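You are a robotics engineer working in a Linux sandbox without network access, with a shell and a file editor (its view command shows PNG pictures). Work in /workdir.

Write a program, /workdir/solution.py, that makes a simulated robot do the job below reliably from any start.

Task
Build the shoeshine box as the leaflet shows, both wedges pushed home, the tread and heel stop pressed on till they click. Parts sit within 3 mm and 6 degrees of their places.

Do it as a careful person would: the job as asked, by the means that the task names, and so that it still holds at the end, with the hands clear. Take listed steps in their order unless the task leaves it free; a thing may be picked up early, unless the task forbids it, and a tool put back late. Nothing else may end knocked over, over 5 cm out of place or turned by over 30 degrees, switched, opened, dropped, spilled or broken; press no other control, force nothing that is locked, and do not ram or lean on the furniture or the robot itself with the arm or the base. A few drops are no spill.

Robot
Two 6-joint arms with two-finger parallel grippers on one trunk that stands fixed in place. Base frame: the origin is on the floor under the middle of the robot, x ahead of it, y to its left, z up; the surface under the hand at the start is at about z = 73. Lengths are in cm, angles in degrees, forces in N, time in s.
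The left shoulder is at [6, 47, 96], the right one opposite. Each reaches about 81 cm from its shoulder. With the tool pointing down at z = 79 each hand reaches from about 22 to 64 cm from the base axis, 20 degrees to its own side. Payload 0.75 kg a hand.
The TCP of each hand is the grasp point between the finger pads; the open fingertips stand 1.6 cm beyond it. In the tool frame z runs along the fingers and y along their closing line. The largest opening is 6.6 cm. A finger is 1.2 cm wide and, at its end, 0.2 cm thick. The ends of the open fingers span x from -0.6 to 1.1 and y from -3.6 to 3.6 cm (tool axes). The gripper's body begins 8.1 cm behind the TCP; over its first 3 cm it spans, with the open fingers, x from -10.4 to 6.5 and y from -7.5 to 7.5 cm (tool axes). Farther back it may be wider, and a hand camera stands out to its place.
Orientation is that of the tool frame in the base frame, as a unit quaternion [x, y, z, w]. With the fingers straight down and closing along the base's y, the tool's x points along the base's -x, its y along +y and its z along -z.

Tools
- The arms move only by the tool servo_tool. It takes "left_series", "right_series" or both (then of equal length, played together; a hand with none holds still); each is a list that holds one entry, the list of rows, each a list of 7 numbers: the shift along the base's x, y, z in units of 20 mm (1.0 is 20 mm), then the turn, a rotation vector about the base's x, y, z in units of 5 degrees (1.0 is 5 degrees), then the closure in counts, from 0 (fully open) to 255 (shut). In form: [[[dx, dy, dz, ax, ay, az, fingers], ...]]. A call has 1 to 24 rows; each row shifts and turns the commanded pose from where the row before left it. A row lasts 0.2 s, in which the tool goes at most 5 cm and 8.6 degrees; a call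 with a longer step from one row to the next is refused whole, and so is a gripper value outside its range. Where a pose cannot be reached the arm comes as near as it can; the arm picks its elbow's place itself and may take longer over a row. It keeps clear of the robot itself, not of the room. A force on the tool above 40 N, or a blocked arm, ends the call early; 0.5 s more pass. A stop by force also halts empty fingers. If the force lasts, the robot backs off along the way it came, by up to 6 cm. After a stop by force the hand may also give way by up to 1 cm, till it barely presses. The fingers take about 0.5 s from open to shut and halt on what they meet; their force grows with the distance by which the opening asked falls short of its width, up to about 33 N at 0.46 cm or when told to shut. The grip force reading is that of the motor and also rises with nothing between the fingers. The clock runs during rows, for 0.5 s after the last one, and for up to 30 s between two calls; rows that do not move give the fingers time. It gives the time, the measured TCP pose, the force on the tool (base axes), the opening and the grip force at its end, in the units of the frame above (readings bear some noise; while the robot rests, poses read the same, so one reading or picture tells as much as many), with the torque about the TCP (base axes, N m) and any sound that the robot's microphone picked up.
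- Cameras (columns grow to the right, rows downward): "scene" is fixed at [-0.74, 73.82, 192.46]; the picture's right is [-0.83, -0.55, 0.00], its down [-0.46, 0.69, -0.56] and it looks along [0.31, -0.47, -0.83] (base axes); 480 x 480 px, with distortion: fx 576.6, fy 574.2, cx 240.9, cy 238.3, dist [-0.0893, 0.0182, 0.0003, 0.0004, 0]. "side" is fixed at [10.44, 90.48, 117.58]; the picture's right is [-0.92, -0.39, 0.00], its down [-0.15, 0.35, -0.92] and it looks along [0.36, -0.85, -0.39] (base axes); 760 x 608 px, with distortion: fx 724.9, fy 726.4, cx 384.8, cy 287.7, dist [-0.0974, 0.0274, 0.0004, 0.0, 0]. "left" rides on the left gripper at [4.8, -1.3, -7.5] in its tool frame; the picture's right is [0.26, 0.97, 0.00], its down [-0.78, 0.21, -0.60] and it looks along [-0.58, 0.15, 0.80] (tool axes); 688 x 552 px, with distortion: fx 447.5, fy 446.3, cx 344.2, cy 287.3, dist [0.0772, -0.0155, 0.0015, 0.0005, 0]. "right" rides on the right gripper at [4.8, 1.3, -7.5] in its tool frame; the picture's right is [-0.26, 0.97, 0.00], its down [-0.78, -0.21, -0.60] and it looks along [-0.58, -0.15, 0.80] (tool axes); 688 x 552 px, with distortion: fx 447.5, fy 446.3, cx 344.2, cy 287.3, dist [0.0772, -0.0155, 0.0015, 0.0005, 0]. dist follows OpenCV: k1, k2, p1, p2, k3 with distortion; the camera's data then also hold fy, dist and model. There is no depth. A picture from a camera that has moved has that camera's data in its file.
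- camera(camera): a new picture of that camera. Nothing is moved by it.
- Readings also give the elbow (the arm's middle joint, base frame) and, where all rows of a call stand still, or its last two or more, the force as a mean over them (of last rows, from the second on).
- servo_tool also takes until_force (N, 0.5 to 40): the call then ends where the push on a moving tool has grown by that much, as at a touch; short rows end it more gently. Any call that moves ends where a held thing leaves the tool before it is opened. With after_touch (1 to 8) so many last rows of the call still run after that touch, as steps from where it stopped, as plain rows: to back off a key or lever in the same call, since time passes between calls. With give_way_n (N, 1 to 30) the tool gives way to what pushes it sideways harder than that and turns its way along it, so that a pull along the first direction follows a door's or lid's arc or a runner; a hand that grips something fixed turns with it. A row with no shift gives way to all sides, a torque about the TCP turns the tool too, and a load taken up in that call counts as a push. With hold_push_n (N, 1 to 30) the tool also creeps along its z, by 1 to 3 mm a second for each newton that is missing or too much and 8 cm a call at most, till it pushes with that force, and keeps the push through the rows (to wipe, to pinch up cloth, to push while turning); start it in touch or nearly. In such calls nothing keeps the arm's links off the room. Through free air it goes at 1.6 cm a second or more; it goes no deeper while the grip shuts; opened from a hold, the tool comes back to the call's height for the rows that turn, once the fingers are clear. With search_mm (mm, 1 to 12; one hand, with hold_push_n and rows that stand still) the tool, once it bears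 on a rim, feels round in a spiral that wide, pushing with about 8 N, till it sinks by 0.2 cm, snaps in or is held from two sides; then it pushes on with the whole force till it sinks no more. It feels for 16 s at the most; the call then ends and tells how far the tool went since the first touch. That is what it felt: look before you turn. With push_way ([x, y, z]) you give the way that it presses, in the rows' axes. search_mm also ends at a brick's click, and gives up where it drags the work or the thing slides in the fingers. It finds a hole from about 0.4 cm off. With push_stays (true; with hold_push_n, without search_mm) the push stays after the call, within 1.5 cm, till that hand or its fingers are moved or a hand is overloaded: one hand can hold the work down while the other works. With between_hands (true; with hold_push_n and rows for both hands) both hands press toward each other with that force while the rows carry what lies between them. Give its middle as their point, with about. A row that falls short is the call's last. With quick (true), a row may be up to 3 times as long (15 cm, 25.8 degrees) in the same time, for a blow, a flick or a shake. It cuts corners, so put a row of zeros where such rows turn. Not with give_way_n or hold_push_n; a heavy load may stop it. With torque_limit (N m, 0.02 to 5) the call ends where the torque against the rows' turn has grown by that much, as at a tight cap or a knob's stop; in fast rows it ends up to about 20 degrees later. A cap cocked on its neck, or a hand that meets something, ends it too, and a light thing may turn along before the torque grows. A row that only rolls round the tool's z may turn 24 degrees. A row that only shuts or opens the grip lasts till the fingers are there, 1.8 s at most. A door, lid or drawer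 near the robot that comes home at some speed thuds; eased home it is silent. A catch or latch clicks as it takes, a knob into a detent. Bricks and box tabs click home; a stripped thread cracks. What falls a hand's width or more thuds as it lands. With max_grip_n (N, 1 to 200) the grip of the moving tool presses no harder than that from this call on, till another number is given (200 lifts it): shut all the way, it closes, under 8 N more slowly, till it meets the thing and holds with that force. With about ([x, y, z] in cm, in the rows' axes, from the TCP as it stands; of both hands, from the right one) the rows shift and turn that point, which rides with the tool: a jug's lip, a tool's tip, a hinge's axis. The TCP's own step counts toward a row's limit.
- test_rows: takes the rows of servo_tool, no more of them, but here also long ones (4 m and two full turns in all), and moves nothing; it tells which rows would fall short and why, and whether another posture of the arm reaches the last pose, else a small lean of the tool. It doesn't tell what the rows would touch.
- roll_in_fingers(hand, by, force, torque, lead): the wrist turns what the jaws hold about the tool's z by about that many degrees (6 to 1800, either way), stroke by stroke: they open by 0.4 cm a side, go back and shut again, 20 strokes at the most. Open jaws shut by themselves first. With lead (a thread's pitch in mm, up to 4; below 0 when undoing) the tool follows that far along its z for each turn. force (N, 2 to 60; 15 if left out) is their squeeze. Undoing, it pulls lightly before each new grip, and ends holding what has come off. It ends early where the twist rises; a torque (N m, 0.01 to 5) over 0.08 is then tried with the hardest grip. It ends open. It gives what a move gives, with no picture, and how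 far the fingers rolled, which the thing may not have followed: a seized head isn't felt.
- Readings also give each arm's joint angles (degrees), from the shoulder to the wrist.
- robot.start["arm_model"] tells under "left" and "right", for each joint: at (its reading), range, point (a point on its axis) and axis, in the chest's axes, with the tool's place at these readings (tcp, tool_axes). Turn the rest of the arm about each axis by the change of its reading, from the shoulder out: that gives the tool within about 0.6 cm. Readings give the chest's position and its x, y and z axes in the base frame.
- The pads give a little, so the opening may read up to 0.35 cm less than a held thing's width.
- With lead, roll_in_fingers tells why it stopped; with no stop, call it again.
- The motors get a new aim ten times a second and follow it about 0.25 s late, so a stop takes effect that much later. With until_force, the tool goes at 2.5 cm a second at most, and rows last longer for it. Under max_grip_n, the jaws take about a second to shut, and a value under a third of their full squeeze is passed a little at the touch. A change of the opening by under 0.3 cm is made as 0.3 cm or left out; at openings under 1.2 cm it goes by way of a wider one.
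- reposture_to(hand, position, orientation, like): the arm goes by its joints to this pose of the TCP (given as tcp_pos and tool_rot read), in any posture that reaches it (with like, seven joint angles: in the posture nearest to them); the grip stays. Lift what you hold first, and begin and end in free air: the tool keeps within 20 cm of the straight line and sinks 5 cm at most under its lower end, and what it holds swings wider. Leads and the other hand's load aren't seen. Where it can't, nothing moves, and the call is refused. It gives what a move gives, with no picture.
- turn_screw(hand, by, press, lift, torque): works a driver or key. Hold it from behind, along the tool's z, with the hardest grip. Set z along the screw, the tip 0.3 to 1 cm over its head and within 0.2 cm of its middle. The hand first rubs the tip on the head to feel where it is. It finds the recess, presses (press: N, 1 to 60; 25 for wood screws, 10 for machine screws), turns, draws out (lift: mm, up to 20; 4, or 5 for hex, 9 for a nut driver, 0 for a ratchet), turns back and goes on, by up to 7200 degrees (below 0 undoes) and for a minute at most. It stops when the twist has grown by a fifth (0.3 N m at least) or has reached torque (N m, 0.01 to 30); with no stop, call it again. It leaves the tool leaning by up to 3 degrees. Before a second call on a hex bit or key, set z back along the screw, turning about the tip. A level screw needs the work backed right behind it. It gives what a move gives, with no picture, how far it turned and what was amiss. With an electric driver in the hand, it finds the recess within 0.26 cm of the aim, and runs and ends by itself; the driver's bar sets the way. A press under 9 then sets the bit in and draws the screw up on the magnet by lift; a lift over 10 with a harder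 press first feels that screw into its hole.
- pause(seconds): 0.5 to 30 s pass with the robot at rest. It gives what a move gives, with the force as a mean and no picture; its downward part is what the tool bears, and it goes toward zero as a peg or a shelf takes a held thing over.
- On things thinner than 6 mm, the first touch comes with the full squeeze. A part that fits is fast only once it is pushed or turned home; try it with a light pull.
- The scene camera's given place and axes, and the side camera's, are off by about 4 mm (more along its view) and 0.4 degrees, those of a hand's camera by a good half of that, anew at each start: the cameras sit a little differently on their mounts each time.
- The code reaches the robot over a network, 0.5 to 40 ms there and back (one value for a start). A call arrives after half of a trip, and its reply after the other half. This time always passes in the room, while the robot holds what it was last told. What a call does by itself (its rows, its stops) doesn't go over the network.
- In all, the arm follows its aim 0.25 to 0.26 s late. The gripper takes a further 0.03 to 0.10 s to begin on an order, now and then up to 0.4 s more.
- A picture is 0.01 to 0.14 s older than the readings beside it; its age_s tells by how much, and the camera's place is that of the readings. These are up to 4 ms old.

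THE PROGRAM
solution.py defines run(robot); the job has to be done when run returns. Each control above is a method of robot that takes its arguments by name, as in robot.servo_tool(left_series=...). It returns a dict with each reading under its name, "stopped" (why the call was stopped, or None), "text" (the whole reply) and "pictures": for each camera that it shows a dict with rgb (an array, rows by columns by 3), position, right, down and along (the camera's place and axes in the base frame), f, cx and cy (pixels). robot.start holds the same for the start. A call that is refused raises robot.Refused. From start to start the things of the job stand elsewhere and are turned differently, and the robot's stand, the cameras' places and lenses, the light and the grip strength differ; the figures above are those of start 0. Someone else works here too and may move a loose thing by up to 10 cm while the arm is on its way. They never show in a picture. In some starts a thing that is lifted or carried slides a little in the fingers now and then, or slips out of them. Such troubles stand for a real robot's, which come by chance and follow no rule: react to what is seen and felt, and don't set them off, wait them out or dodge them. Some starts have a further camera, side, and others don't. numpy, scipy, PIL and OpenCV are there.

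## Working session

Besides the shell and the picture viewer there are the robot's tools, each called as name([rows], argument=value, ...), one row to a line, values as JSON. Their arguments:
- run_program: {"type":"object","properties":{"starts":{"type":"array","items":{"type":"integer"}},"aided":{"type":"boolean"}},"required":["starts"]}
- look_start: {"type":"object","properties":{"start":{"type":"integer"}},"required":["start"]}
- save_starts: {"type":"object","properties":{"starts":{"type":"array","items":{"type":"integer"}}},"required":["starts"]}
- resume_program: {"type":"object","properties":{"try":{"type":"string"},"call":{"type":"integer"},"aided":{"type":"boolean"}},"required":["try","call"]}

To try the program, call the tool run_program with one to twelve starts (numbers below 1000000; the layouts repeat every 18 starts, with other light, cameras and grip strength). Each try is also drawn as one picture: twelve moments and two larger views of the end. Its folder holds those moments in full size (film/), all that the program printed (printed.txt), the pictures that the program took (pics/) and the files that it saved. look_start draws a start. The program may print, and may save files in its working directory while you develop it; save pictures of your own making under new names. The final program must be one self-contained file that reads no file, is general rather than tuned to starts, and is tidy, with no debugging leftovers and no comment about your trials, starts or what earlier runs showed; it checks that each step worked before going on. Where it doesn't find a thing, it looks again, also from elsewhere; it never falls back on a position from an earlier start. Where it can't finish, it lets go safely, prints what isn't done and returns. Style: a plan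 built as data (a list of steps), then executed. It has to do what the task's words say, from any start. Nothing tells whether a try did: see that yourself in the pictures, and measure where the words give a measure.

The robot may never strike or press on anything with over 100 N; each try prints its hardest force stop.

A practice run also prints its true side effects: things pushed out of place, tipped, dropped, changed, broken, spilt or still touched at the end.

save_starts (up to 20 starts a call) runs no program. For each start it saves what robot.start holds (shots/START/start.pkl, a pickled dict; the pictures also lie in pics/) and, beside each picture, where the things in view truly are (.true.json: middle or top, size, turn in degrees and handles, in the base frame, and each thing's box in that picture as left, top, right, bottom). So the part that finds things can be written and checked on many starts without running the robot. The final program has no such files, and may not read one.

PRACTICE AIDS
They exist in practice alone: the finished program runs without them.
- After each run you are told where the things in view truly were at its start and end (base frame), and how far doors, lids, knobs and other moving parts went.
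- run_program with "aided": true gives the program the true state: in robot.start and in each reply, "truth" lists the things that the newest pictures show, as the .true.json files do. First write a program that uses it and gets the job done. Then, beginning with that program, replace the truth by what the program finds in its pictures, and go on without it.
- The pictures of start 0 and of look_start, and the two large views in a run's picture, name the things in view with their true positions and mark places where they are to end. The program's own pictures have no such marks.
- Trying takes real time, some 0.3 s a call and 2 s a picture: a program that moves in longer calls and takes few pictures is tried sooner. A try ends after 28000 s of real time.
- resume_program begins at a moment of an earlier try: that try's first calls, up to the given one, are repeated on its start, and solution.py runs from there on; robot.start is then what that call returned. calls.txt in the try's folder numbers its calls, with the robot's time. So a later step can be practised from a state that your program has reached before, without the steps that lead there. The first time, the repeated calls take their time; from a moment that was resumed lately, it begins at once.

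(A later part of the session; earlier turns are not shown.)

View /tmp/a.png

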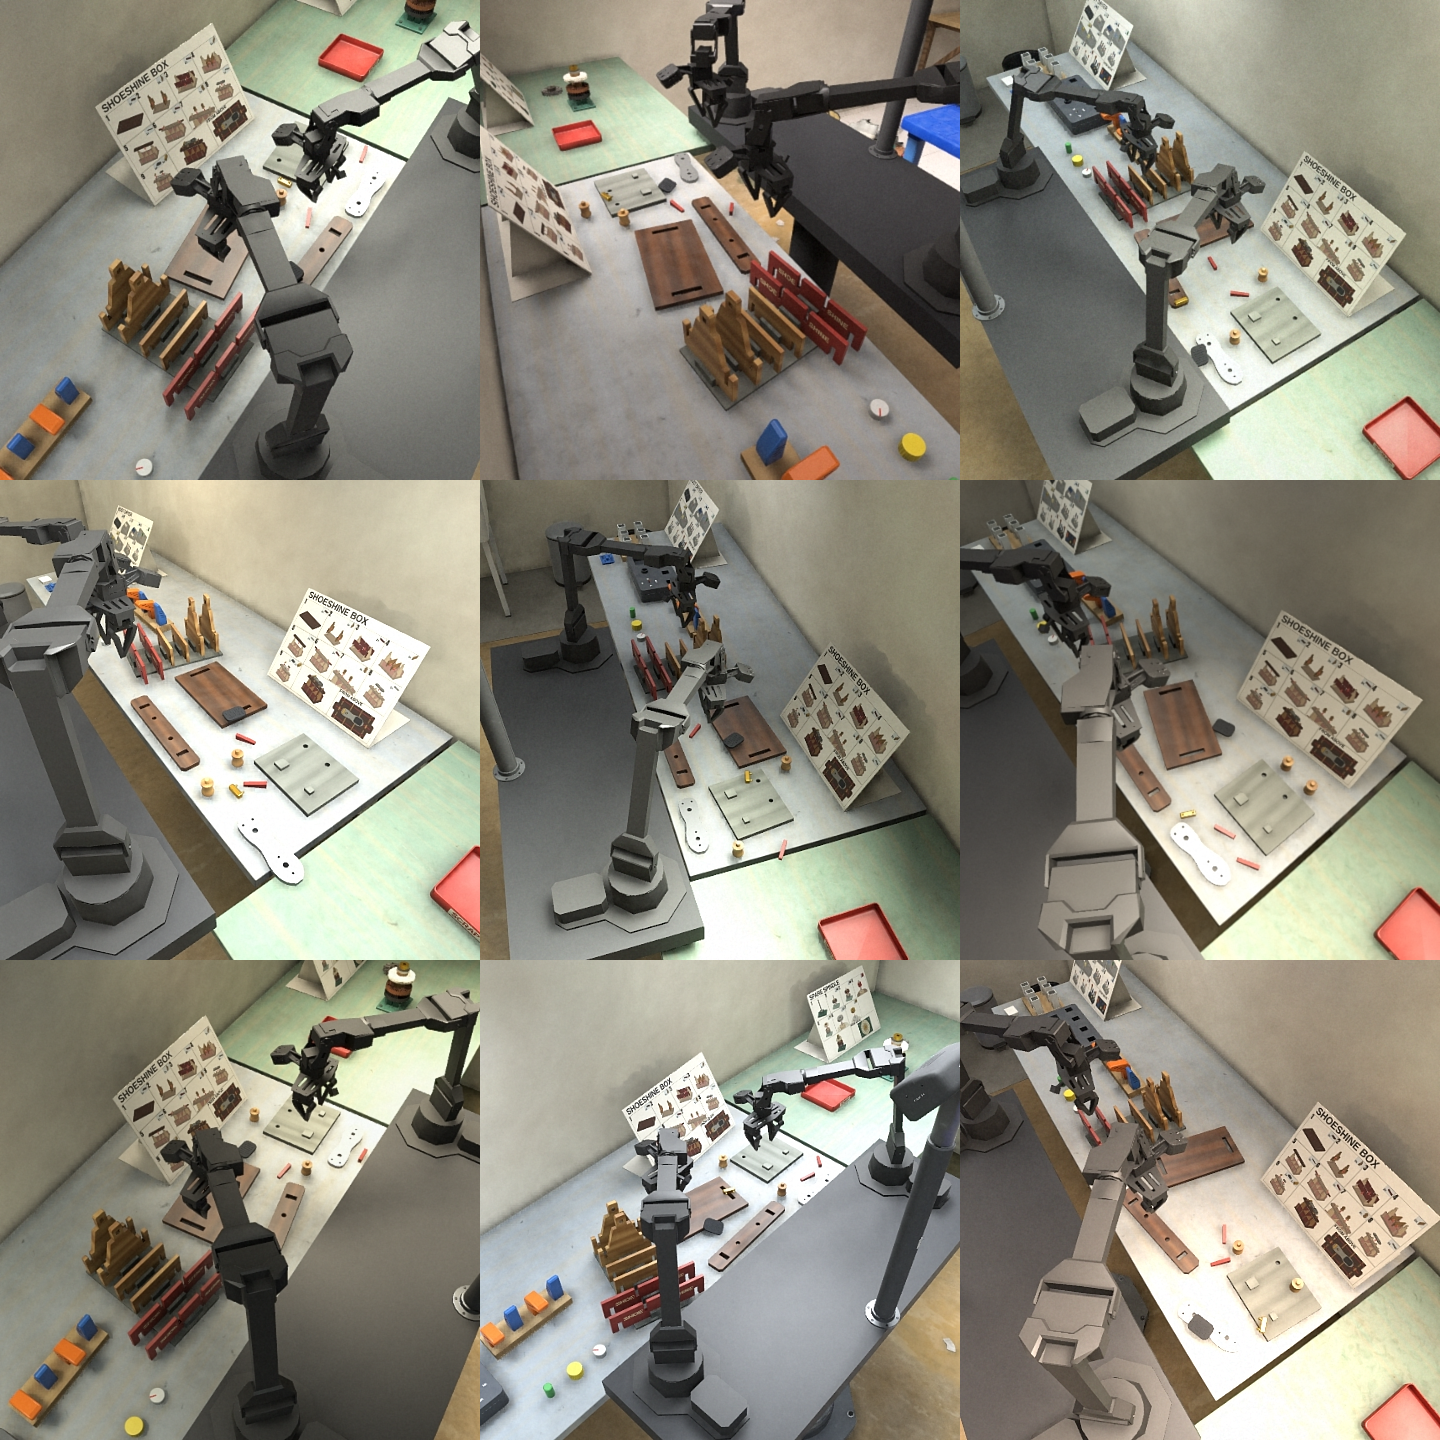

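View /tmp/b.png

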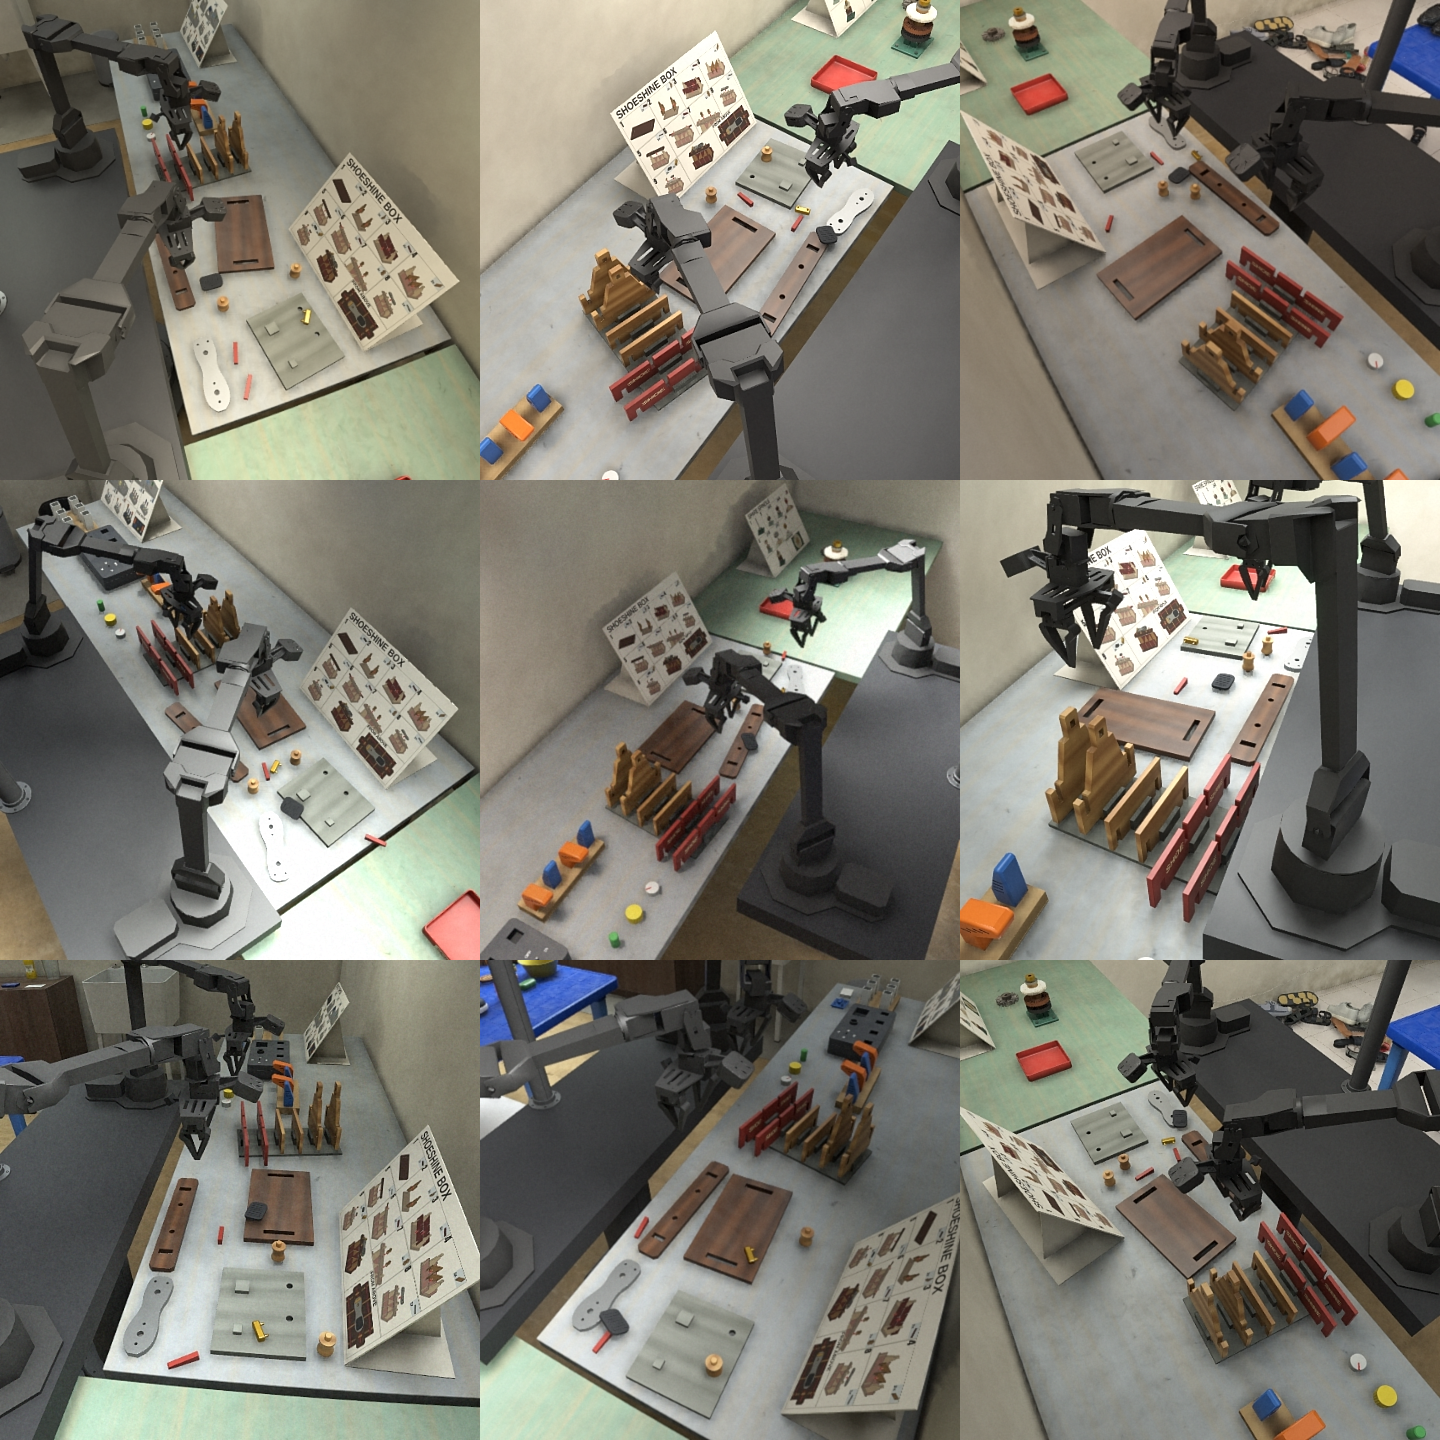

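View /tmp/c.png

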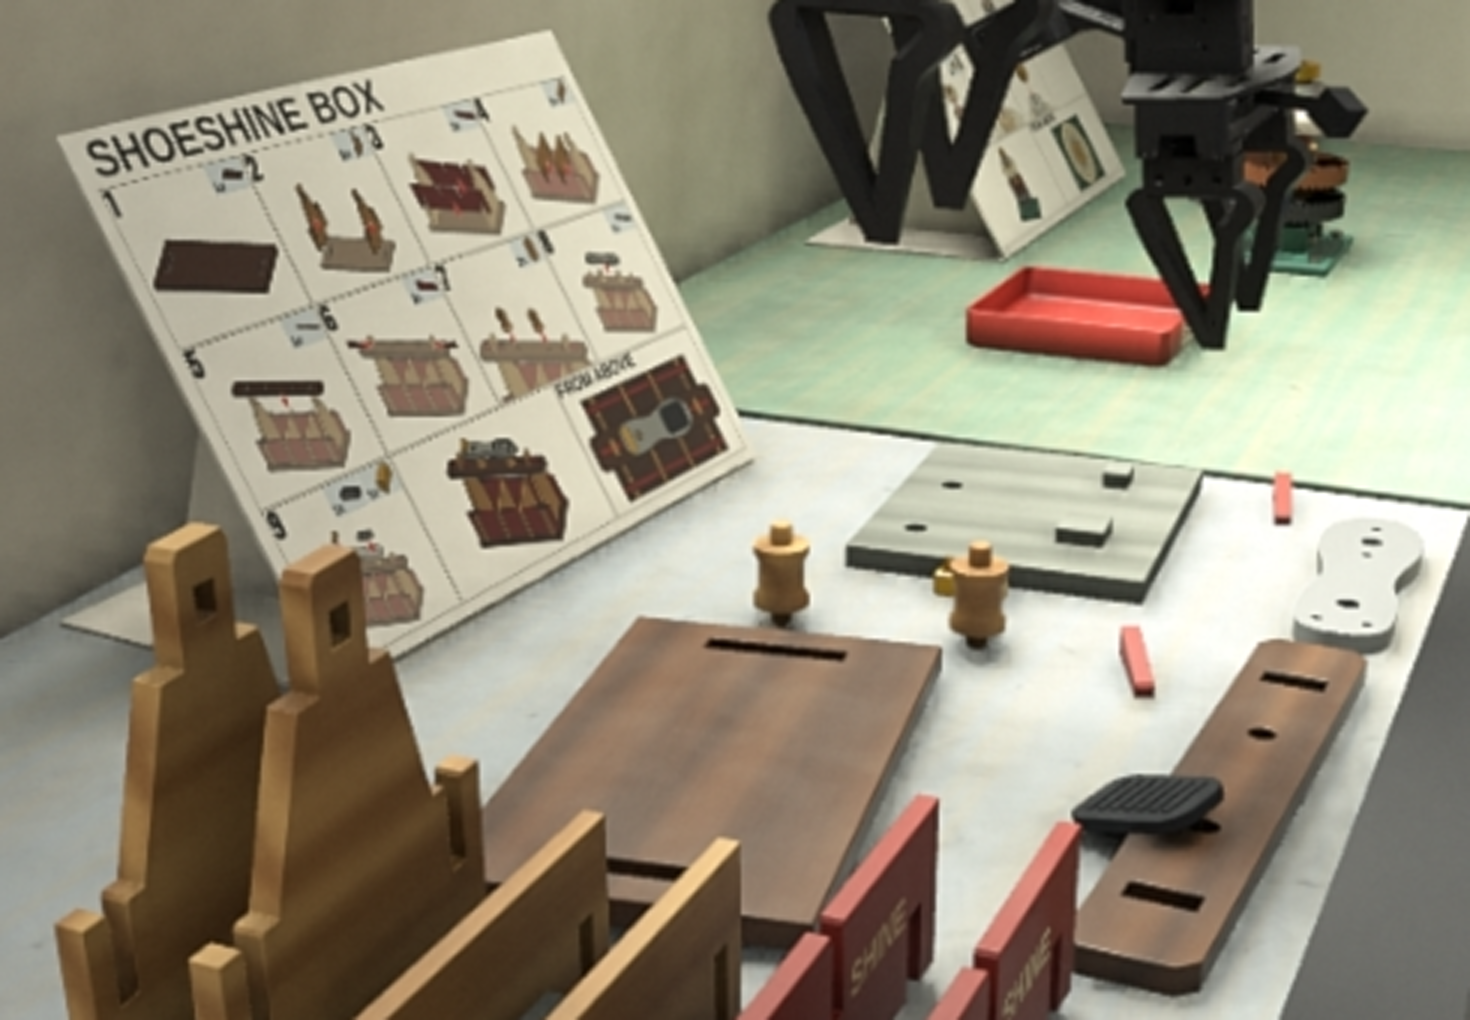

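```bash
mkdir -p /workdir/dev; cd /workdir; cat > solution.py <<'E'
import numpy as np, time, os, sys, pickle
from scipy.spatial.transform import Rotation as Rot

def pose(r, h):
    return np.array(r[h+'_tcp_pos'], float), Rot.from_quat(r[h+'_tool_rot'])

def run(robot):
    print(os.getcwd(), sys.version, os.cpu_count(), [a for a in dir(robot) if not a.startswith('_')])
    r = robot.start
    print(r.keys())
    t=time.time()
    r = robot.servo_tool(right_series=[[[0,0,0,0,0,0,0]]])
    print(time.time()-t, r['text'], list(r['pictures']), r.keys())
    print(r.get('truth'))
    for i in range(3):
        t=time.time()
        r = robot.servo_tool(right_series=[[[0,0,0,0,0,0,0]]])
        print(time.time()-t, r['clock'], r['right_tcp_pos'], r['right_tool_rot'])
    for i in range(6):
        r = robot.servo_tool(right_series=[[[0.05,0,0,0,0,0,0]]])
        print(time.time()-t, r['clock'], r['right_tcp_pos'], r['right_tool_rot'], r['right_wrist_force'])
    for i in range(6):
        r = robot.servo_tool(right_series=[[[0,0,0.05,0,0,0,0]]])
        print(time.time()-t, r['clock'], r['right_tcp_pos'], r['right_tool_rot'], r['right_wrist_force'])
    t=time.time()
    print(robot.test_rows(right_series=[[[20,0,0,0,0,0,0]]]))
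    print(time.time()-t)
    def go(h, p, R):
        nonlocal r
        p0,R0 = pose(r,h)
        d = np.array(p)-p0; w=(R*R0.inv()).as_rotvec(degrees=True)
        n = int(np.ceil(max(np.linalg.norm(d)/3, np.linalg.norm(w)/6,1)))
        rows=[[*(d/n/2),*(w/n/5),0]]*n
        for k in range(0,n,24):
            t=time.time()
            r = robot.servo_tool(**{h+'_series':[rows[k:k+24]]})
        print('go',time.time()-t,n,p,r[h+'_tcp_pos'],(pose(r,h)[1]*R.inv()).as_rotvec(degrees=True).round(2),r['stopped'], r[h+'_wrist_force'])
        t=time.time()
        c = robot.camera(camera=h)
        print(time.time()-t, c.keys())
    down = Rot.from_quat([0,1,0,0])
    for p,pitch in [([45,-15,98],20),([55,-12,95],25),([60,-18,90],25),([58,-10,84],25),([62,-8,95],25),([62,-20,95],25)]:
        go('right',p,Rot.from_euler('y',-pitch,degrees=True)*down)
    t=time.time(); a=np.random.rand(500,500); [a@a for _ in range(20)]; print('cpu',time.time()-t)
E
python3 -c "
import cv2,numpy as np
i=cv2.imread('shots/16/pics/000_side.png');j=cv2.imread('shots/15/pics/000_side.png')
cv2.imwrite('/tmp/c.png',np.hstack([i,j]))"
```

```text
(no output)
```

run_program(starts=[0], aided=true)

```text
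start 0: the program ran to its end; ended at 21 s after 29 calls; force stops 0; side effects: none; picture: runs/002_start0/film.png
truly, at the start (base frame, cm): box floor middle [47.6, 10.3, 73.8], turned -81.0 degrees; red side board middle [27.9, 36.3, 77.3], turned -90.0 degrees; red side board middle [33.3, 36.3, 77.3], turned -90.0 degrees; divider middle [38.7, 36.3, 77.3], turned -90.0 degrees; divider middle [44.1, 36.3, 77.3], turned -90.0 degrees; end board middle [49.5, 36.3, 83.2], turned -90.0 degrees; end board middle [54.9, 36.3, 83.2], turned -90.0 degrees; bridge board middle [25.3, 3.6, 73.7], turned -92.0 degrees; red wedge middle [32.8, -8.6, 73.8], turned -67.0 degrees; pillar middle [41.4, -9.1, 75.8], turned 8.0 degrees; red wedge middle [30.7, -36.2, 73.8], turned -79.0 degrees; pillar middle [52.0, -8.1, 75.8], turned 74.0 degrees; footrest middle [24.2, -24.6, 73.6], turned -88.0 degrees; brass heel stop middle [43.9, -15.4, 74.1], turned 90.0 degrees; rubber tread middle [27.9, 8.4, 74.5], turned 157.0 degrees; board stand middle [41.4, 36.3, 74.6], turned -90.0 degrees
truly, at the end (base frame, cm): box floor middle [47.6, 10.3, 73.8], turned -81.0 degrees; red side board middle [27.9, 36.3, 77.3], turned -90.0 degrees; red side board middle [33.3, 36.3, 77.3], turned -90.0 degrees; divider middle [38.7, 36.3, 77.3], turned -90.0 degrees; divider middle [44.1, 36.3, 77.3], turned -90.0 degrees; end board middle [49.5, 36.3, 83.2], turned -90.0 degrees; end board middle [54.9, 36.3, 83.2], turned -90.0 degrees; bridge board middle [25.3, 3.6, 73.7], turned -92.0 degrees; red wedge middle [32.8, -8.6, 73.8], turned -67.0 degrees; pillar middle [41.4, -9.1, 75.8], turned 8.0 degrees; red wedge middle [30.7, -36.2, 73.8], turned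 -79.0 degrees; pillar middle [52.0, -8.1, 75.8], turned 74.0 degrees; footrest middle [24.2, -24.6, 73.6], turned -88.0 degrees; brass heel stop middle [43.9, -15.4, 74.1], turned 90.0 degrees; rubber tread middle [27.9, 8.4, 74.5], turned 157.0 degrees; leaflet middle [75.7, -12.3, 86.3], turned -96.0 degrees
: [73.8, 92.7]}, {'name': 'end board', 'centre': [54.9, 36.3, 83.2], 'size': [16.0, 1.2, 18.9], 'yaw': -90.0, 'tilt': 0, 'foot_top_z': [73.8, 92.7]}, {'name': 'bridge board', 'centre': [25.3, 3.6, 73.7], 'size': [33.0, 5.5, 1.4], 'yaw': -92.0, 'tilt': 0, 'foot_top_z': [73.0, 74.4]}, {'name': 'red wedge', 'centre': [32.8, -8.6, 73.8], 'size': [5.6, 1.0, 1.6], 'yaw': -67.0, 'tilt': 0, 'foot_top_z': [73.0, 74.6]}, {'name': 'pillar', 'centre': [41.4, -9.1, 75.8], 'size': [3.0, 3.0, 5.6], 'yaw': 8.0, 'tilt': 0, 'foot_top_z': [73.0, 78.6]}, {'name': 'red wedge', 'centre': [30.7, -36.2, 73.8], 'size': [5.6, 1.0, 1.6], 'yaw': -79.0, 'tilt': 0, 'foot_top_z': [73.0, 74.6]}, {'name': 'pillar', 'centre': [52.0, -8.1, 75.8], 'size': [3.0, 3.0, 5.6], 'yaw': 74.0, 'tilt': 0, 'foot_top_z': [73.0, 78.6]}, {'name': 'footrest', 'centre': [24.2, -24.6, 73.6], 'size': [18.4, 5.8, 1.2], 'yaw': -88.0, 'tilt': 0, 'foot_top_z': [73.0, 74.2]}, {'name': 'brass heel stop', 'centre': [43.9, -15.4, 74.1], 'size': [1.4, 4.0, 2.2], 'yaw': 90.0, 'tilt': 180, 'foot_top_z': [73.0, 75.2]}, {'name': 'rubber tread', 'centre': [27.9, 8.4, 74.5], 'size': [6.2, 4.4, 1.6], 'yaw': 157.0, 'tilt': 20, 'foot_top_z': [72.5, 76.5]}, {'name': 'board stand', 'centre': [41.4, 36.3, 74.6], 'size': [16.0, 31.0, 3.2], 'yaw': -90.0, 'tilt': 0, 'foot_top_z': [73.0, 76.2]}], 'pictures': {}}
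0.110595703125
go 0.8357107639312744 7 [45, -15, 98] [44.92, -14.68, 97.24] [-0.25  1.24  0.07] None [13.2, 12.4, 1.5]
0.6564328670501709 dict_keys(['stopped', 'text', 'taken', 'truth', 'pictures'])
go 0.5088281631469727 4 [55, -12, 95] [54.93, -12.5, 95.69] [ 0.76 -0.54  0.29] None [-15.2, -12.7, -2.8]
0.5772359371185303 dict_keys(['stopped', 'text', 'taken', 'truth', 'pictures'])
go 0.529714822769165 4 [60, -18, 90] [59.99, -17.97, 90.04] [-0.14 -0.07  0.09] None [-10.1, -6.6, 1.5]
1.1918516159057617 dict_keys(['stopped', 'text', 'taken', 'truth', 'pictures'])
go 0.5619022846221924 4 [58, -10, 84] [57.79, -9.89, 83.79] [-0.12 -0.07  0.56] None [-17.2, -15.7, 1.0]
0.5529589653015137 dict_keys(['stopped', 'text', 'taken', 'truth', 'pictures'])
go 0.42880773544311523 5 [62, -8, 95] [60.0, -9.02, 88.9] [-0.5   0.04  0.12] None [-14.1, -11.8, 0.7]
0.5459480285644531 dict_keys(['stopped', 'text', 'taken', 'truth', 'pictures'])
go 0.6912169456481934 5 [62, -20, 95] [62.28, -20.13, 94.1] [ 0.04  1.1  -0.7 ] None [24.4, 13.2, 2.6]
0.5653665065765381 dict_keys(['stopped', 'text', 'taken', 'truth', 'pictures'])
cpu 0.1349775791168213
```

```bash
cd /workdir; ls -R runs/002_start0 | head -120; cut -c1-900 runs/002_start0/printed.txt | head -70; cat runs/002_start0/calls.txt | cut -c1-200 | head -40
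```

```text
runs/002_start0:
calls.txt
film
film.png
pics
printed.txt
solution.py

runs/002_start0/film:
00_0s.png
01_0s.png
02_5s.png
03_5s.png
04_5s.png
05_10s.png
06_10s.png
07_17s.png
08_17s.png
09_17s.png
10_21s.png
11_21s.png

runs/002_start0/pics:
000_left.json
000_left.png
000_right.json
000_right.png
000_scene.json
000_scene.png
000_side.json
000_side.png
021_right.json
021_right.png
023_right.json
023_right.png
026_right.json
026_right.png
028_right.json
028_right.png
030_right.json
030_right.png
032_right.json
032_right.png
/workdir/runs/002_start0 3.13.15 (main, Aug  5 2026, 12:25:43) [GCC 15.3.0] 2 ['Refused', 'start']
dict_keys(['stopped', 'text', 'clock', 'left_tcp_pos', 'left_tool_rot', 'left_wrist_force', 'left_torque', 'left_opening', 'left_finger_force', 'left_joint angles', 'left_elbow', 'right_tcp_pos', 'right_tool_rot', 'right_wrist_force', 'right_torque', 'right_opening', 'right_finger_force', 'right_joint angles', 'right_elbow', 'chest position', 'chest axes', 'truth', 'pictures', 'arm_model'])
0.2849915027618408 clock: 0.8
left_tcp_pos: [33.17, 25.48, 104.25]
left_tool_rot: [0.001, 1.0, 0.004, -0.005]
left_wrist_force: [3.2, -1.3, 3.4]
left_mean force: [2.49, -1.85, 2.24]
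left_torque: [0.17, 0.36, -0.02]
left_opening: 6.6
left_finger_force: 0.0
left_joint angles: [38.4, -1.8, 0.0, 95.6, 0.0, 87.0, 38.3]
left_elbow: [9.9, 43.9, 126.17]
right_tcp_pos: [28.65, -2.52, 94.25]
right_tool_rot: [-0.003, 1.0, -0.009, -0.003]
right_wrist_force: [-2.1, -5.8, -2.1]
right_mean force: [-2.56, -5.09, -1.87]
right_torque: [0.33, -0.09, 0.01]
right_opening: 6.6
right_finger_force: 0.1
right_joint angles: [63.0, 31.1, 0.0, 67.3, 0.0, 82.7, 62.7]
right_elbow: [15.39, -28.59, 118.57]
right joints allow a turn about the tool's z of: [110.0, -230.0]
chest position: [-0.01, 0.01, 95.99]
chest axes: [[1.0, 0.0, 0.0], [0.0, 1.0, 0.0], [0.0, 0.0, 1.0]] [] dict_keys(['stopped', 'text', 'clock', 'left_tcp_pos', 'left_tool_rot', 'left_wrist_force', 'left_mean force', 'left_torque', 'left_opening', 'left_finger_force', 'left_joint angles', 'left_elbow', 'right_tcp_pos', 'right_tool_rot', 'right_wrist_force', 'right_mean force', 'right_torque', 'right_opening', 'right_finger_force', 'right_joint angles', 'right_elbow', "right joints allow a turn about the tool's z of", 'chest position', 'chest axes', 'truth', 'pictures'])
[{'name': 'box floor', 'centre': [47.6, 10.3, 73.8], 'size': [28.0, 16.0, 1.7], 'yaw': -81.0, 'tilt': 0, 'foot_top_z': [73.0, 74.7]}, {'name': 'red side board', 'centre': [27.9, 36.3, 77.3], 'size': [28.0, 0.9, 7.0], 'yaw': -90.0, 'tilt': 0, 'foot_top_z': [73.8, 80.8]}, {'name': 'red side board', 'centre': [33.3, 36.3, 77.3], 'size': [28.0, 0.9, 7.0], 'yaw': -90.0, 'tilt': 0, 'foot_top_z': [73.8, 80.8]}, {'name': 'divider', 'centre': [38.7, 36.3, 77.3], 'size': [16.0, 0.9, 7.0], 'yaw': -90.0, 'tilt': 0, 'foot_top_z': [73.8, 80.8]}, {'name': 'divider', 'centre': [44.1, 36.3, 77.3], 'size': [16.0, 0.9, 7.0], 'yaw': -90.0, 'tilt': 0, 'foot_top_z': [73.8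, 80.8]}, {'name': 'end board', 'centre': [49.5, 36.3, 83.2], 'size': [16.0, 1.2, 18.9], 'yaw': -90.0, 'tilt': 0, 'foot_top_z': [73.8, 92.7]}, {'name': 'end board', 'centre': [54.9, 36.3, 83.2], 'size': [16.0, 1.2, 18.9], 'yaw': -90.0, 'tilt'
0.28966832160949707 1.5 [28.66, -2.52, 94.25] [-0.003, 1.0, -0.009, -0.003]
0.3031425476074219 2.3 [28.66, -2.52, 94.26] [-0.003, 1.0, -0.009, -0.003]
0.31913280487060547 3.0 [28.66, -2.51, 94.26] [-0.003, 1.0, -0.009, -0.003]
0.6334238052368164 3.8 [28.66, -2.51, 94.26] [-0.003, 1.0, -0.009, -0.003] [-3.3, -5.6, -1.6]
0.9850442409515381 4.5 [28.71, -2.54, 94.27] [-0.002, 1.0, -0.009, -0.003] [-6.8, -13.6, -4.1]
1.324650764465332 5.2 [28.77, -2.56, 94.29] [-0.002, 1.0, -0.009, -0.003] [-6.8, -13.9, -4.1]
1.8856322765350342 6.0 [28.94, -2.54, 94.52] [-0.002, 1.0, -0.007, -0.003] [-8.6, -15.2, -3.5]
2.1707603931427 6.7 [28.95, -2.53, 94.53] [-0.002, 1.0, -0.007, -0.003] [-8.5, -14.1, -3.1]
2.4690682888031006 7.4 [29.04, -2.56, 94.5] [-0.002, 1.0, -0.008, -0.003] [-8.2, -15.3, -1.9]
2.7914469242095947 8.2 [29.06, -2.53, 94.57] [-0.002, 1.0, -0.008, -0.003] [-7.6, -15.0, -3.8]
3.1093695163726807 8.9 [29.16, -2.53, 94.64] [-0.002, 1.0, -0.008, -0.003] [-8.3, -13.7, -4.2]
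3.4321882724761963 9.6 [29.21, -2.61, 94.63] [-0.002, 1.0, -0.009, -0.003] [-7.7, -13.8, -3.7]
3.7661471366882324 10.4 [29.24, -2.52, 94.9] [-0.002, 1.0, -0.008, -0.003] [-8.5, -14.8, -4.2]
4.364001512527466 11.1 [29.24, -2.52, 94.91] [-0.002, 1.0, -0.008, -0.003] [-7.4, -13.8, -4.3]
4.669590950012207 11.8 [29.24, -2.53, 94.91] [-0.002, 1.0, -0.008, -0.003] [-3.9, -7.5, -2.3]
{'stopped': None, 'text': 'right hand would fall short: row 1 (row 1: the arm is stretched; short by 27.5 cm and 0.0 degrees; no clear posture reaches the last pose from here)', 'right hand would fall short': 'row 1 (row 1: the arm is stretched; short by 27.5 cm and 0.0 degrees; no clear posture reaches the last pose from here)', 'truth': [{'name': 'box floor', 'centre': [47.6, 10.3, 73.8], 'size': [28.0, 16.0, 1.7], 'yaw': -81.0, 'tilt': 0, 'foot_top_z': [73.0, 74.7]}, {'name': 'red side board', 'centre': [27.9, 36.3, 77.3], 'size': [28.0, 0.9, 7.0], 'yaw': -90.0, 'tilt': 0, 'foot_top_z': [73.8, 80.8]}, {'name': 'red side board', 'centre': [33.3, 36.3, 77.3], 'size': [28.0, 0.9, 7.0], 'yaw': -90.0, 'tilt': 0, 'foot_top_z': [73.8, 80.8]}, {'name': 'divider', 'centre': [38.7, 36.3, 77.3], 'size': [16.0, 0.9, 7.0], 'yaw': -90.0, 'tilt': 0, 'foot_top_z': [73.8, 80.8]}, {'name': 'divider', '
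0.110595703125
go 0.8357107639312744 7 [45, -15, 98] [44.92, -14.68, 97.24] [-0.25  1.24  0.07] None [13.2, 12.4, 1.5]
0.6564328670501709 dict_keys(['stopped', 'text', 'taken', 'truth', 'pictures'])
go 0.5088281631469727 4 [55, -12, 95] [54.93, -12.5, 95.69] [ 0.76 -0.54  0.29] None [-15.2, -12.7, -2.8]
0.5772359371185303 dict_keys(['stopped', 'text', 'taken', 'truth', 'pictures'])
go 0.529714822769165 4 [60, -18, 90] [59.99, -17.97, 90.04] [-0.14 -0.07  0.09] None [-10.1, -6.6, 1.5]
1.1918516159057617 dict_keys(['stopped', 'text', 'taken', 'truth', 'pictures'])
go 0.5619022846221924 4 [58, -10, 84] [57.79, -9.89, 83.79] [-0.12 -0.07  0.56] None [-17.2, -15.7, 1.0]
0.5529589653015137 dict_keys(['stopped', 'text', 'taken', 'truth', 'pictures'])
go 0.42880773544311523 5 [62, -8, 95] [60.0, -9.02, 88.9] [-0.5   0.04  0.12] None [-14.1, -11.8, 0.7]
0.5459480285644531 dict_keys(['stopped', 'text', 'taken', 'truth', 'pictures'])
go 0.6912169456481934 5 [62, -20, 95] [62.28, -20.13, 94.1] [ 0.04  1.1  -0.7 ] None [24.4, 13.2, 2.6]
0.5653665065765381 dict_keys(['stopped', 'text', 'taken', 'truth', 'pictures'])
cpu 0.1349775791168213
1 0.8 s servo_tool
2 1.5 s servo_tool
3 2.3 s servo_tool
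4 3.0 s servo_tool
5 3.8 s servo_tool
6 4.5 s servo_tool
7 5.2 s servo_tool
8 6.0 s servo_tool
9 6.7 s servo_tool
10 7.4 s servo_tool
11 8.2 s servo_tool
12 8.9 s servo_tool
13 9.6 s servo_tool
14 10.4 s servo_tool
15 11.1 s servo_tool
16 11.8 s servo_tool
17 11.9 s test_rows
18 13.8 s servo_tool
19 13.8 s camera
20 15.2 s servo_tool
21 15.2 s camera
22 16.6 s servo_tool
23 16.6 s camera
24 18.1 s servo_tool
25 18.1 s camera
26 19.3 s servo_tool
27 19.3 s camera
28 20.9 s servo_tool
29 20.9 s camera
```

```bash
cd /workdir; python3 -c "
import cv2,numpy as np
ims=[cv2.rotate(cv2.imread(f'runs/002_start0/pics/{k:03d}_right.png'),cv2.ROTATE_180) for k in (21,23,26,28,30,32)]
cv2.imwrite('/tmp/a.png',np.vstack([np.hstack(ims[0:3]),np.hstack(ims[3:6])]))"
```

```text
(no output)
```

View /tmp/a.png

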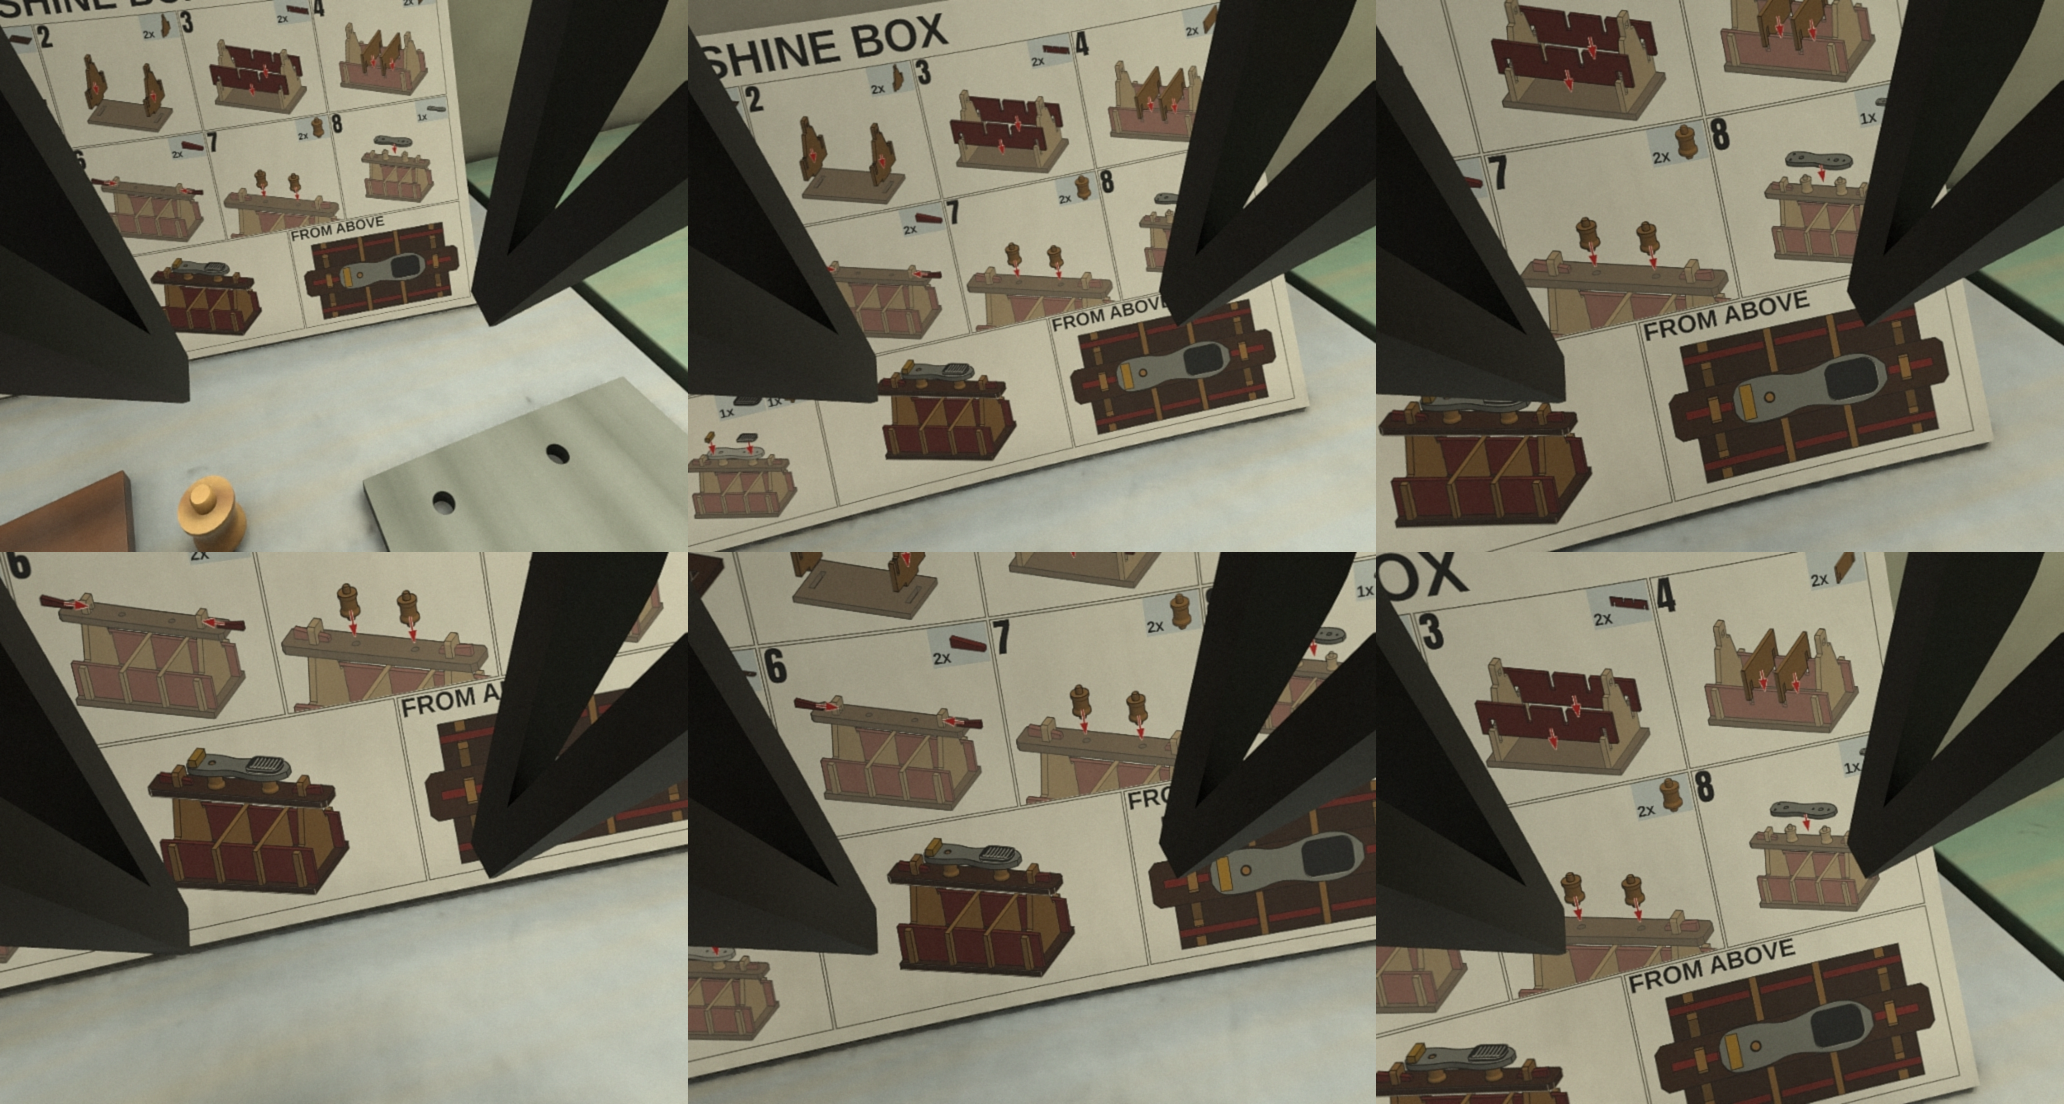

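```bash
cd /workdir
cat > dev/kin.py <<'E'
import numpy as np, cv2, time, pickle
from scipy.spatial.transform import Rotation as Rot
def rot(v):
    return cv2.Rodrigues(np.asarray(v, float))[0]
def rotvec(R):
    return Rot.from_matrix(R).as_rotvec()
def rx(a): return rot([np.radians(a),0,0])
def ry(a): return rot([0,np.radians(a),0])
def rz(a): return rot([0,0,np.radians(a)])
def frame(R=None,p=(0,0,0)):
    T=np.eye(4)
    if R is not None: T[:3,:3]=R
    T[:3,3]=p
    return T
def inv(T):
    return frame(T[:3,:3].T,-T[:3,:3].T@T[:3,3])
def unit(v):
    v=np.asarray(v,float); return v/np.linalg.norm(v)
def apply(T,P): return np.asarray(P,float)@T[:3,:3].T+T[:3,3]
SIGN={'left':-1,'right':1}
SH={'left':np.array([6,47,96.]),'right':np.array([6,-47,96.])}
L1,L2,L3,A0=30.585,30.0,20.0,11.23
TOOL=np.array([[0,0,1.],[0,1,0],[-1,0,0]])
LO=np.array([-175,-104,14,-175,-105,-175.]);HI=np.array([175,70,178,175,126,175.])
def fk(h,q,full=False):
    s=SIGN[h]
    R1=rz(s*q[0]); R2=R1@ry(q[1]); e=SH[h]+R2@ry(A0)@[0,0,L1]
    R3=R2@ry(q[2]-90); w=e+R3@[L2,0,0]
    R4=R3@rx(s*q[3]); R5=R4@ry(q[4]); R6=R5@rx(s*q[5])
    T=frame(R6@TOOL,w+R6@[L3,0,0])
    if full:
        return T,np.array([SH[h],SH[h],e,w,w,w]),np.array([[0,0,s],R1[:,1],R1[:,1],s*R3[:,0],R4[:,1],s*R5[:,0]])
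    return T
def ik(h,T,near=None):
    s=SIGN[h]; w=T[:3,3]-L3*T[:3,2]-SH[h]
    r=np.hypot(w[0],w[1]); d=np.linalg.norm(w)
    c=(d*d-L1*L1-L2*L2)/(2*L1*L2)
    if abs(c)>1: return None
    b=np.arccos(c); a=np.arctan2(r,w[2])-np.arctan2(L2*np.sin(b),L1+L2*c)
    hd=np.degrees(np.arctan2(w[1],w[0])); q2=np.degrees(a)-A0; q3=np.degrees(b)+A0
    M=(rz(hd)@ry(q2+q3-90)).T@T[:3,:3]@TOOL.T
    q5=np.degrees(np.arccos(np.clip(M[0,0],-1,1))); q4=np.degrees(np.arctan2(M[1,0],-M[2,0])); q6=np.degrees(np.arctan2(M[0,1],M[0,2]))
    q=np.array([s*hd,q2,q3,s*q4,q5,s*q6])
    return q if (q>LO).all() and (q<HI).all() else None
def joints(r,h): return np.array(r[h+'_joint angles'])[[0,1,3,4,5,6]]
def pose(r,h): return frame(Rot.from_quat(r[h+'_tool_rot']).as_matrix(),r[h+'_tcp_pos'])
def mount(h):
    s=SIGN[h]
    z=unit([-0.58,-0.155*s,0.80]); x=unit(np.cross([-0.78,-0.21*s,-0.60],z)); y=np.cross(z,x)
    return frame(np.c_[x,y,z],[4.8,1.3*s,-7.5])
def campose(p): return frame(Rot.from_matrix(np.c_[p['right'],p['down'],p['along']]).as_matrix(),p['position'])
class Log:
    def __init__(s,robot):
        s.robot=robot; s.start=robot.start; s.Refused=robot.Refused; s.f=open('log.pkl','wb'); s.n=0
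        s.put('start',{},robot.start)
    def put(s,name,kw,r):
        r=dict(r); r.pop('text',None)
        r['pictures']={c:{k:(v if k!='rgb' else cv2.imencode('.png',v[...,::-1],[cv2.IMWRITE_PNG_COMPRESSION,1])[1]) for k,v in p.items()} for c,p in r['pictures'].items()}
        pickle.dump((name,kw,r),s.f); s.f.flush()
    def __getattr__(s,name):
        def call(**kw):
            r=getattr(s.robot,name)(**kw); s.n+=1; s.put(name,kw,r); return r
        return call
def readlog(path):
    out=[]
    with open(path,'rb') as f:
        while True:
            try: out.append(pickle.load(f))
            except EOFError: return out
def rgb(p): return cv2.imdecode(p['rgb'],1)[...,::-1] if p['rgb'].ndim<3 else p['rgb']
class Simple:
    def __init__(s,robot):
        s.robot=robot; s.r=robot.start; s.cmd={h:pose(s.r,h) for h in SIGN}; s.grip={h:0 for h in SIGN}
    def rows(s,h,T,step=3,turn=6):
        T0=s.cmd[h]; d=T[:3,3]-T0[:3,3]; w=np.degrees(rotvec(T[:3,:3]@T0[:3,:3].T))
        n=int(np.ceil(max(np.linalg.norm(d)/step,np.linalg.norm(w)/turn,1)))
        return [[*map(float,d/n/2),*map(float,w/n/5),s.grip[h]]]*n
    def go(s,h,T,step=3,turn=6,**kw):
        rows=s.rows(h,T,step,turn)
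        for k in range(0,len(rows),24):
            s.r=s.robot.servo_tool(**{h+'_series':[rows[k:k+24]]},**kw)
            if s.r['stopped']: print('stopped',s.r['stopped']); s.cmd[h]=pose(s.r,h); return s.r
        s.cmd[h]=T; return s.r
    def goq(s,h,T):
        q0=ik(h,s.cmd[h]); q1=ik(h,T); n=int(np.ceil(np.abs(q1-q0).max()/3.5))+1; rows=[]
        for k in range(1,n+1):
            Tk=fk(h,q0+(q1-q0)*k/n); rows+=s.rows(h,Tk,4.5,8); s.cmd[h]=Tk
        for k in range(0,len(rows),24):
            s.r=s.robot.servo_tool(**{h+'_series':[rows[k:k+24]]})
            if s.r['stopped']: print('stopped',s.r['stopped']); s.cmd[h]=pose(s.r,h); return s.r
        return s.r
    def err(s,h,T=None):
        T=s.cmd[h] if T is None else T; M=pose(s.r,h)
        return np.r_[(M[:3,3]-T[:3,3])*10,np.degrees(rotvec(M[:3,:3]@T[:3,:3].T))]
def view(h,target,az,el,dist,roll=0):
    """tool pose whose camera looks at target along heading az, el below level"""
    z=rz(az)@ry(el)@[1,0,0]; x=rz(az)@[0,1,0]; C=frame(np.c_[x,np.cross(z,x),z]@rz(roll),np.array(target)-dist*z)
    return C@inv(mount(h))
E
cat > /tmp/t.py <<'E'
import sys; sys.path.insert(0,'/workdir/dev')
from kin import *
np.set_printoptions(precision=3,suppress=True,linewidth=160)
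for s in range(4):
    d=pickle.load(open(f'/workdir/shots/{s}/start.pkl','rb'))
    for h in SIGN:
        q=np.array(d['arm_model'][h]['at'])[[0,1,3,4,5,6]]; T=fk(h,q); M=pose(d,h)
        print(h,T[:3,3]-M[:3,3],np.degrees(rotvec(T[:3,:3]@M[:3,:3].T)),ik(h,M)-q)
        X=inv(M)@campose(d['pictures'][h]); print('    ',X[:3,3],X[:3,2],np.degrees(rotvec(X[:3,:3]@mount(h)[:3,:3].T)),d['pictures'][h]['f'],d['pictures'][h]['cx'],d['pictures'][h]['dist'],d['pictures'][h]['rgb'].shape)
E
python3 /tmp/t.py
```

```text
left [-0.002 -0.008 -0.032] [ 0.058  0.064 -0.046] [-0.016 -0.067  0.016  0.006 -0.035  0.029]
     [ 4.743 -1.179 -7.523] [-0.576  0.156  0.802] [-0.104  0.275  0.091] 447.5 344.2 [ 0.077 -0.015  0.002  0.001  0.   ] (552, 688, 3)
right [-0.002 -0.019 -0.026] [ 0.004  0.113 -0.023] [ 0.049 -0.007 -0.039 -0.103 -0.001  0.041]
     [ 4.697  1.149 -7.421] [-0.576 -0.151  0.803] [-0.098  0.327 -0.24 ] 447.5 344.2 [ 0.077 -0.015  0.002  0.001  0.   ] (552, 688, 3)
left [-0.004  0.021  0.006] [ 0.072  0.045 -0.014] [ 0.006 -0.019  0.037  0.025 -0.1    0.013]
     [ 4.688 -1.229 -7.544] [-0.577  0.153  0.802] [0.053 0.243 0.143] 447.5 344.2 [ 0.077 -0.015  0.002  0.001  0.   ] (552, 688, 3)
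right [-0.017 -0.021 -0.039] [-0.029  0.021 -0.023] [-0.002  0.035 -0.129  0.001  0.058 -0.024]
     [ 4.877  1.2   -7.406] [-0.577 -0.155  0.802] [ 0.115  0.205 -0.157] 447.5 344.2 [ 0.077 -0.015  0.002  0.001  0.   ] (552, 688, 3)
left [-0.025 -0.013 -0.022] [0.063 0.075 0.008] [-0.025 -0.063  0.055 -0.022 -0.087 -0.033]
     [ 4.74  -1.209 -7.508] [-0.577  0.154  0.802] [-0.026  0.251  0.171] 447.5 344.2 [ 0.077 -0.015  0.002  0.001  0.   ] (552, 688, 3)
right [-0.01   0.007 -0.032] [-0.006  0.048  0.019] [-0.006 -0.029 -0.023 -0.021  0.008  0.017]
     [ 4.754  1.179 -7.403] [-0.577 -0.153  0.802] [-0.003  0.214 -0.145] 447.5 344.2 [ 0.077 -0.015  0.002  0.001  0.   ] (552, 688, 3)
left [-0.002 -0.007 -0.044] [0.008 0.122 0.001] [ 0.039 -0.056 -0.    -0.102 -0.01   0.031]
     [ 4.815 -1.184 -7.499] [-0.576  0.154  0.803] [-0.042  0.289  0.197] 447.5 344.2 [ 0.077 -0.015  0.002  0.001  0.   ] (552, 688, 3)
right [-0.022  0.007 -0.019] [ 0.03  -0.038 -0.001] [-0.041  0.045 -0.096  0.018  0.096 -0.041]
     [ 4.702  1.219 -7.388] [-0.578 -0.153  0.801] [-0.095  0.123 -0.109] 447.5 344.2 [ 0.077 -0.015  0.002  0.001  0.   ] (552, 688, 3)
```

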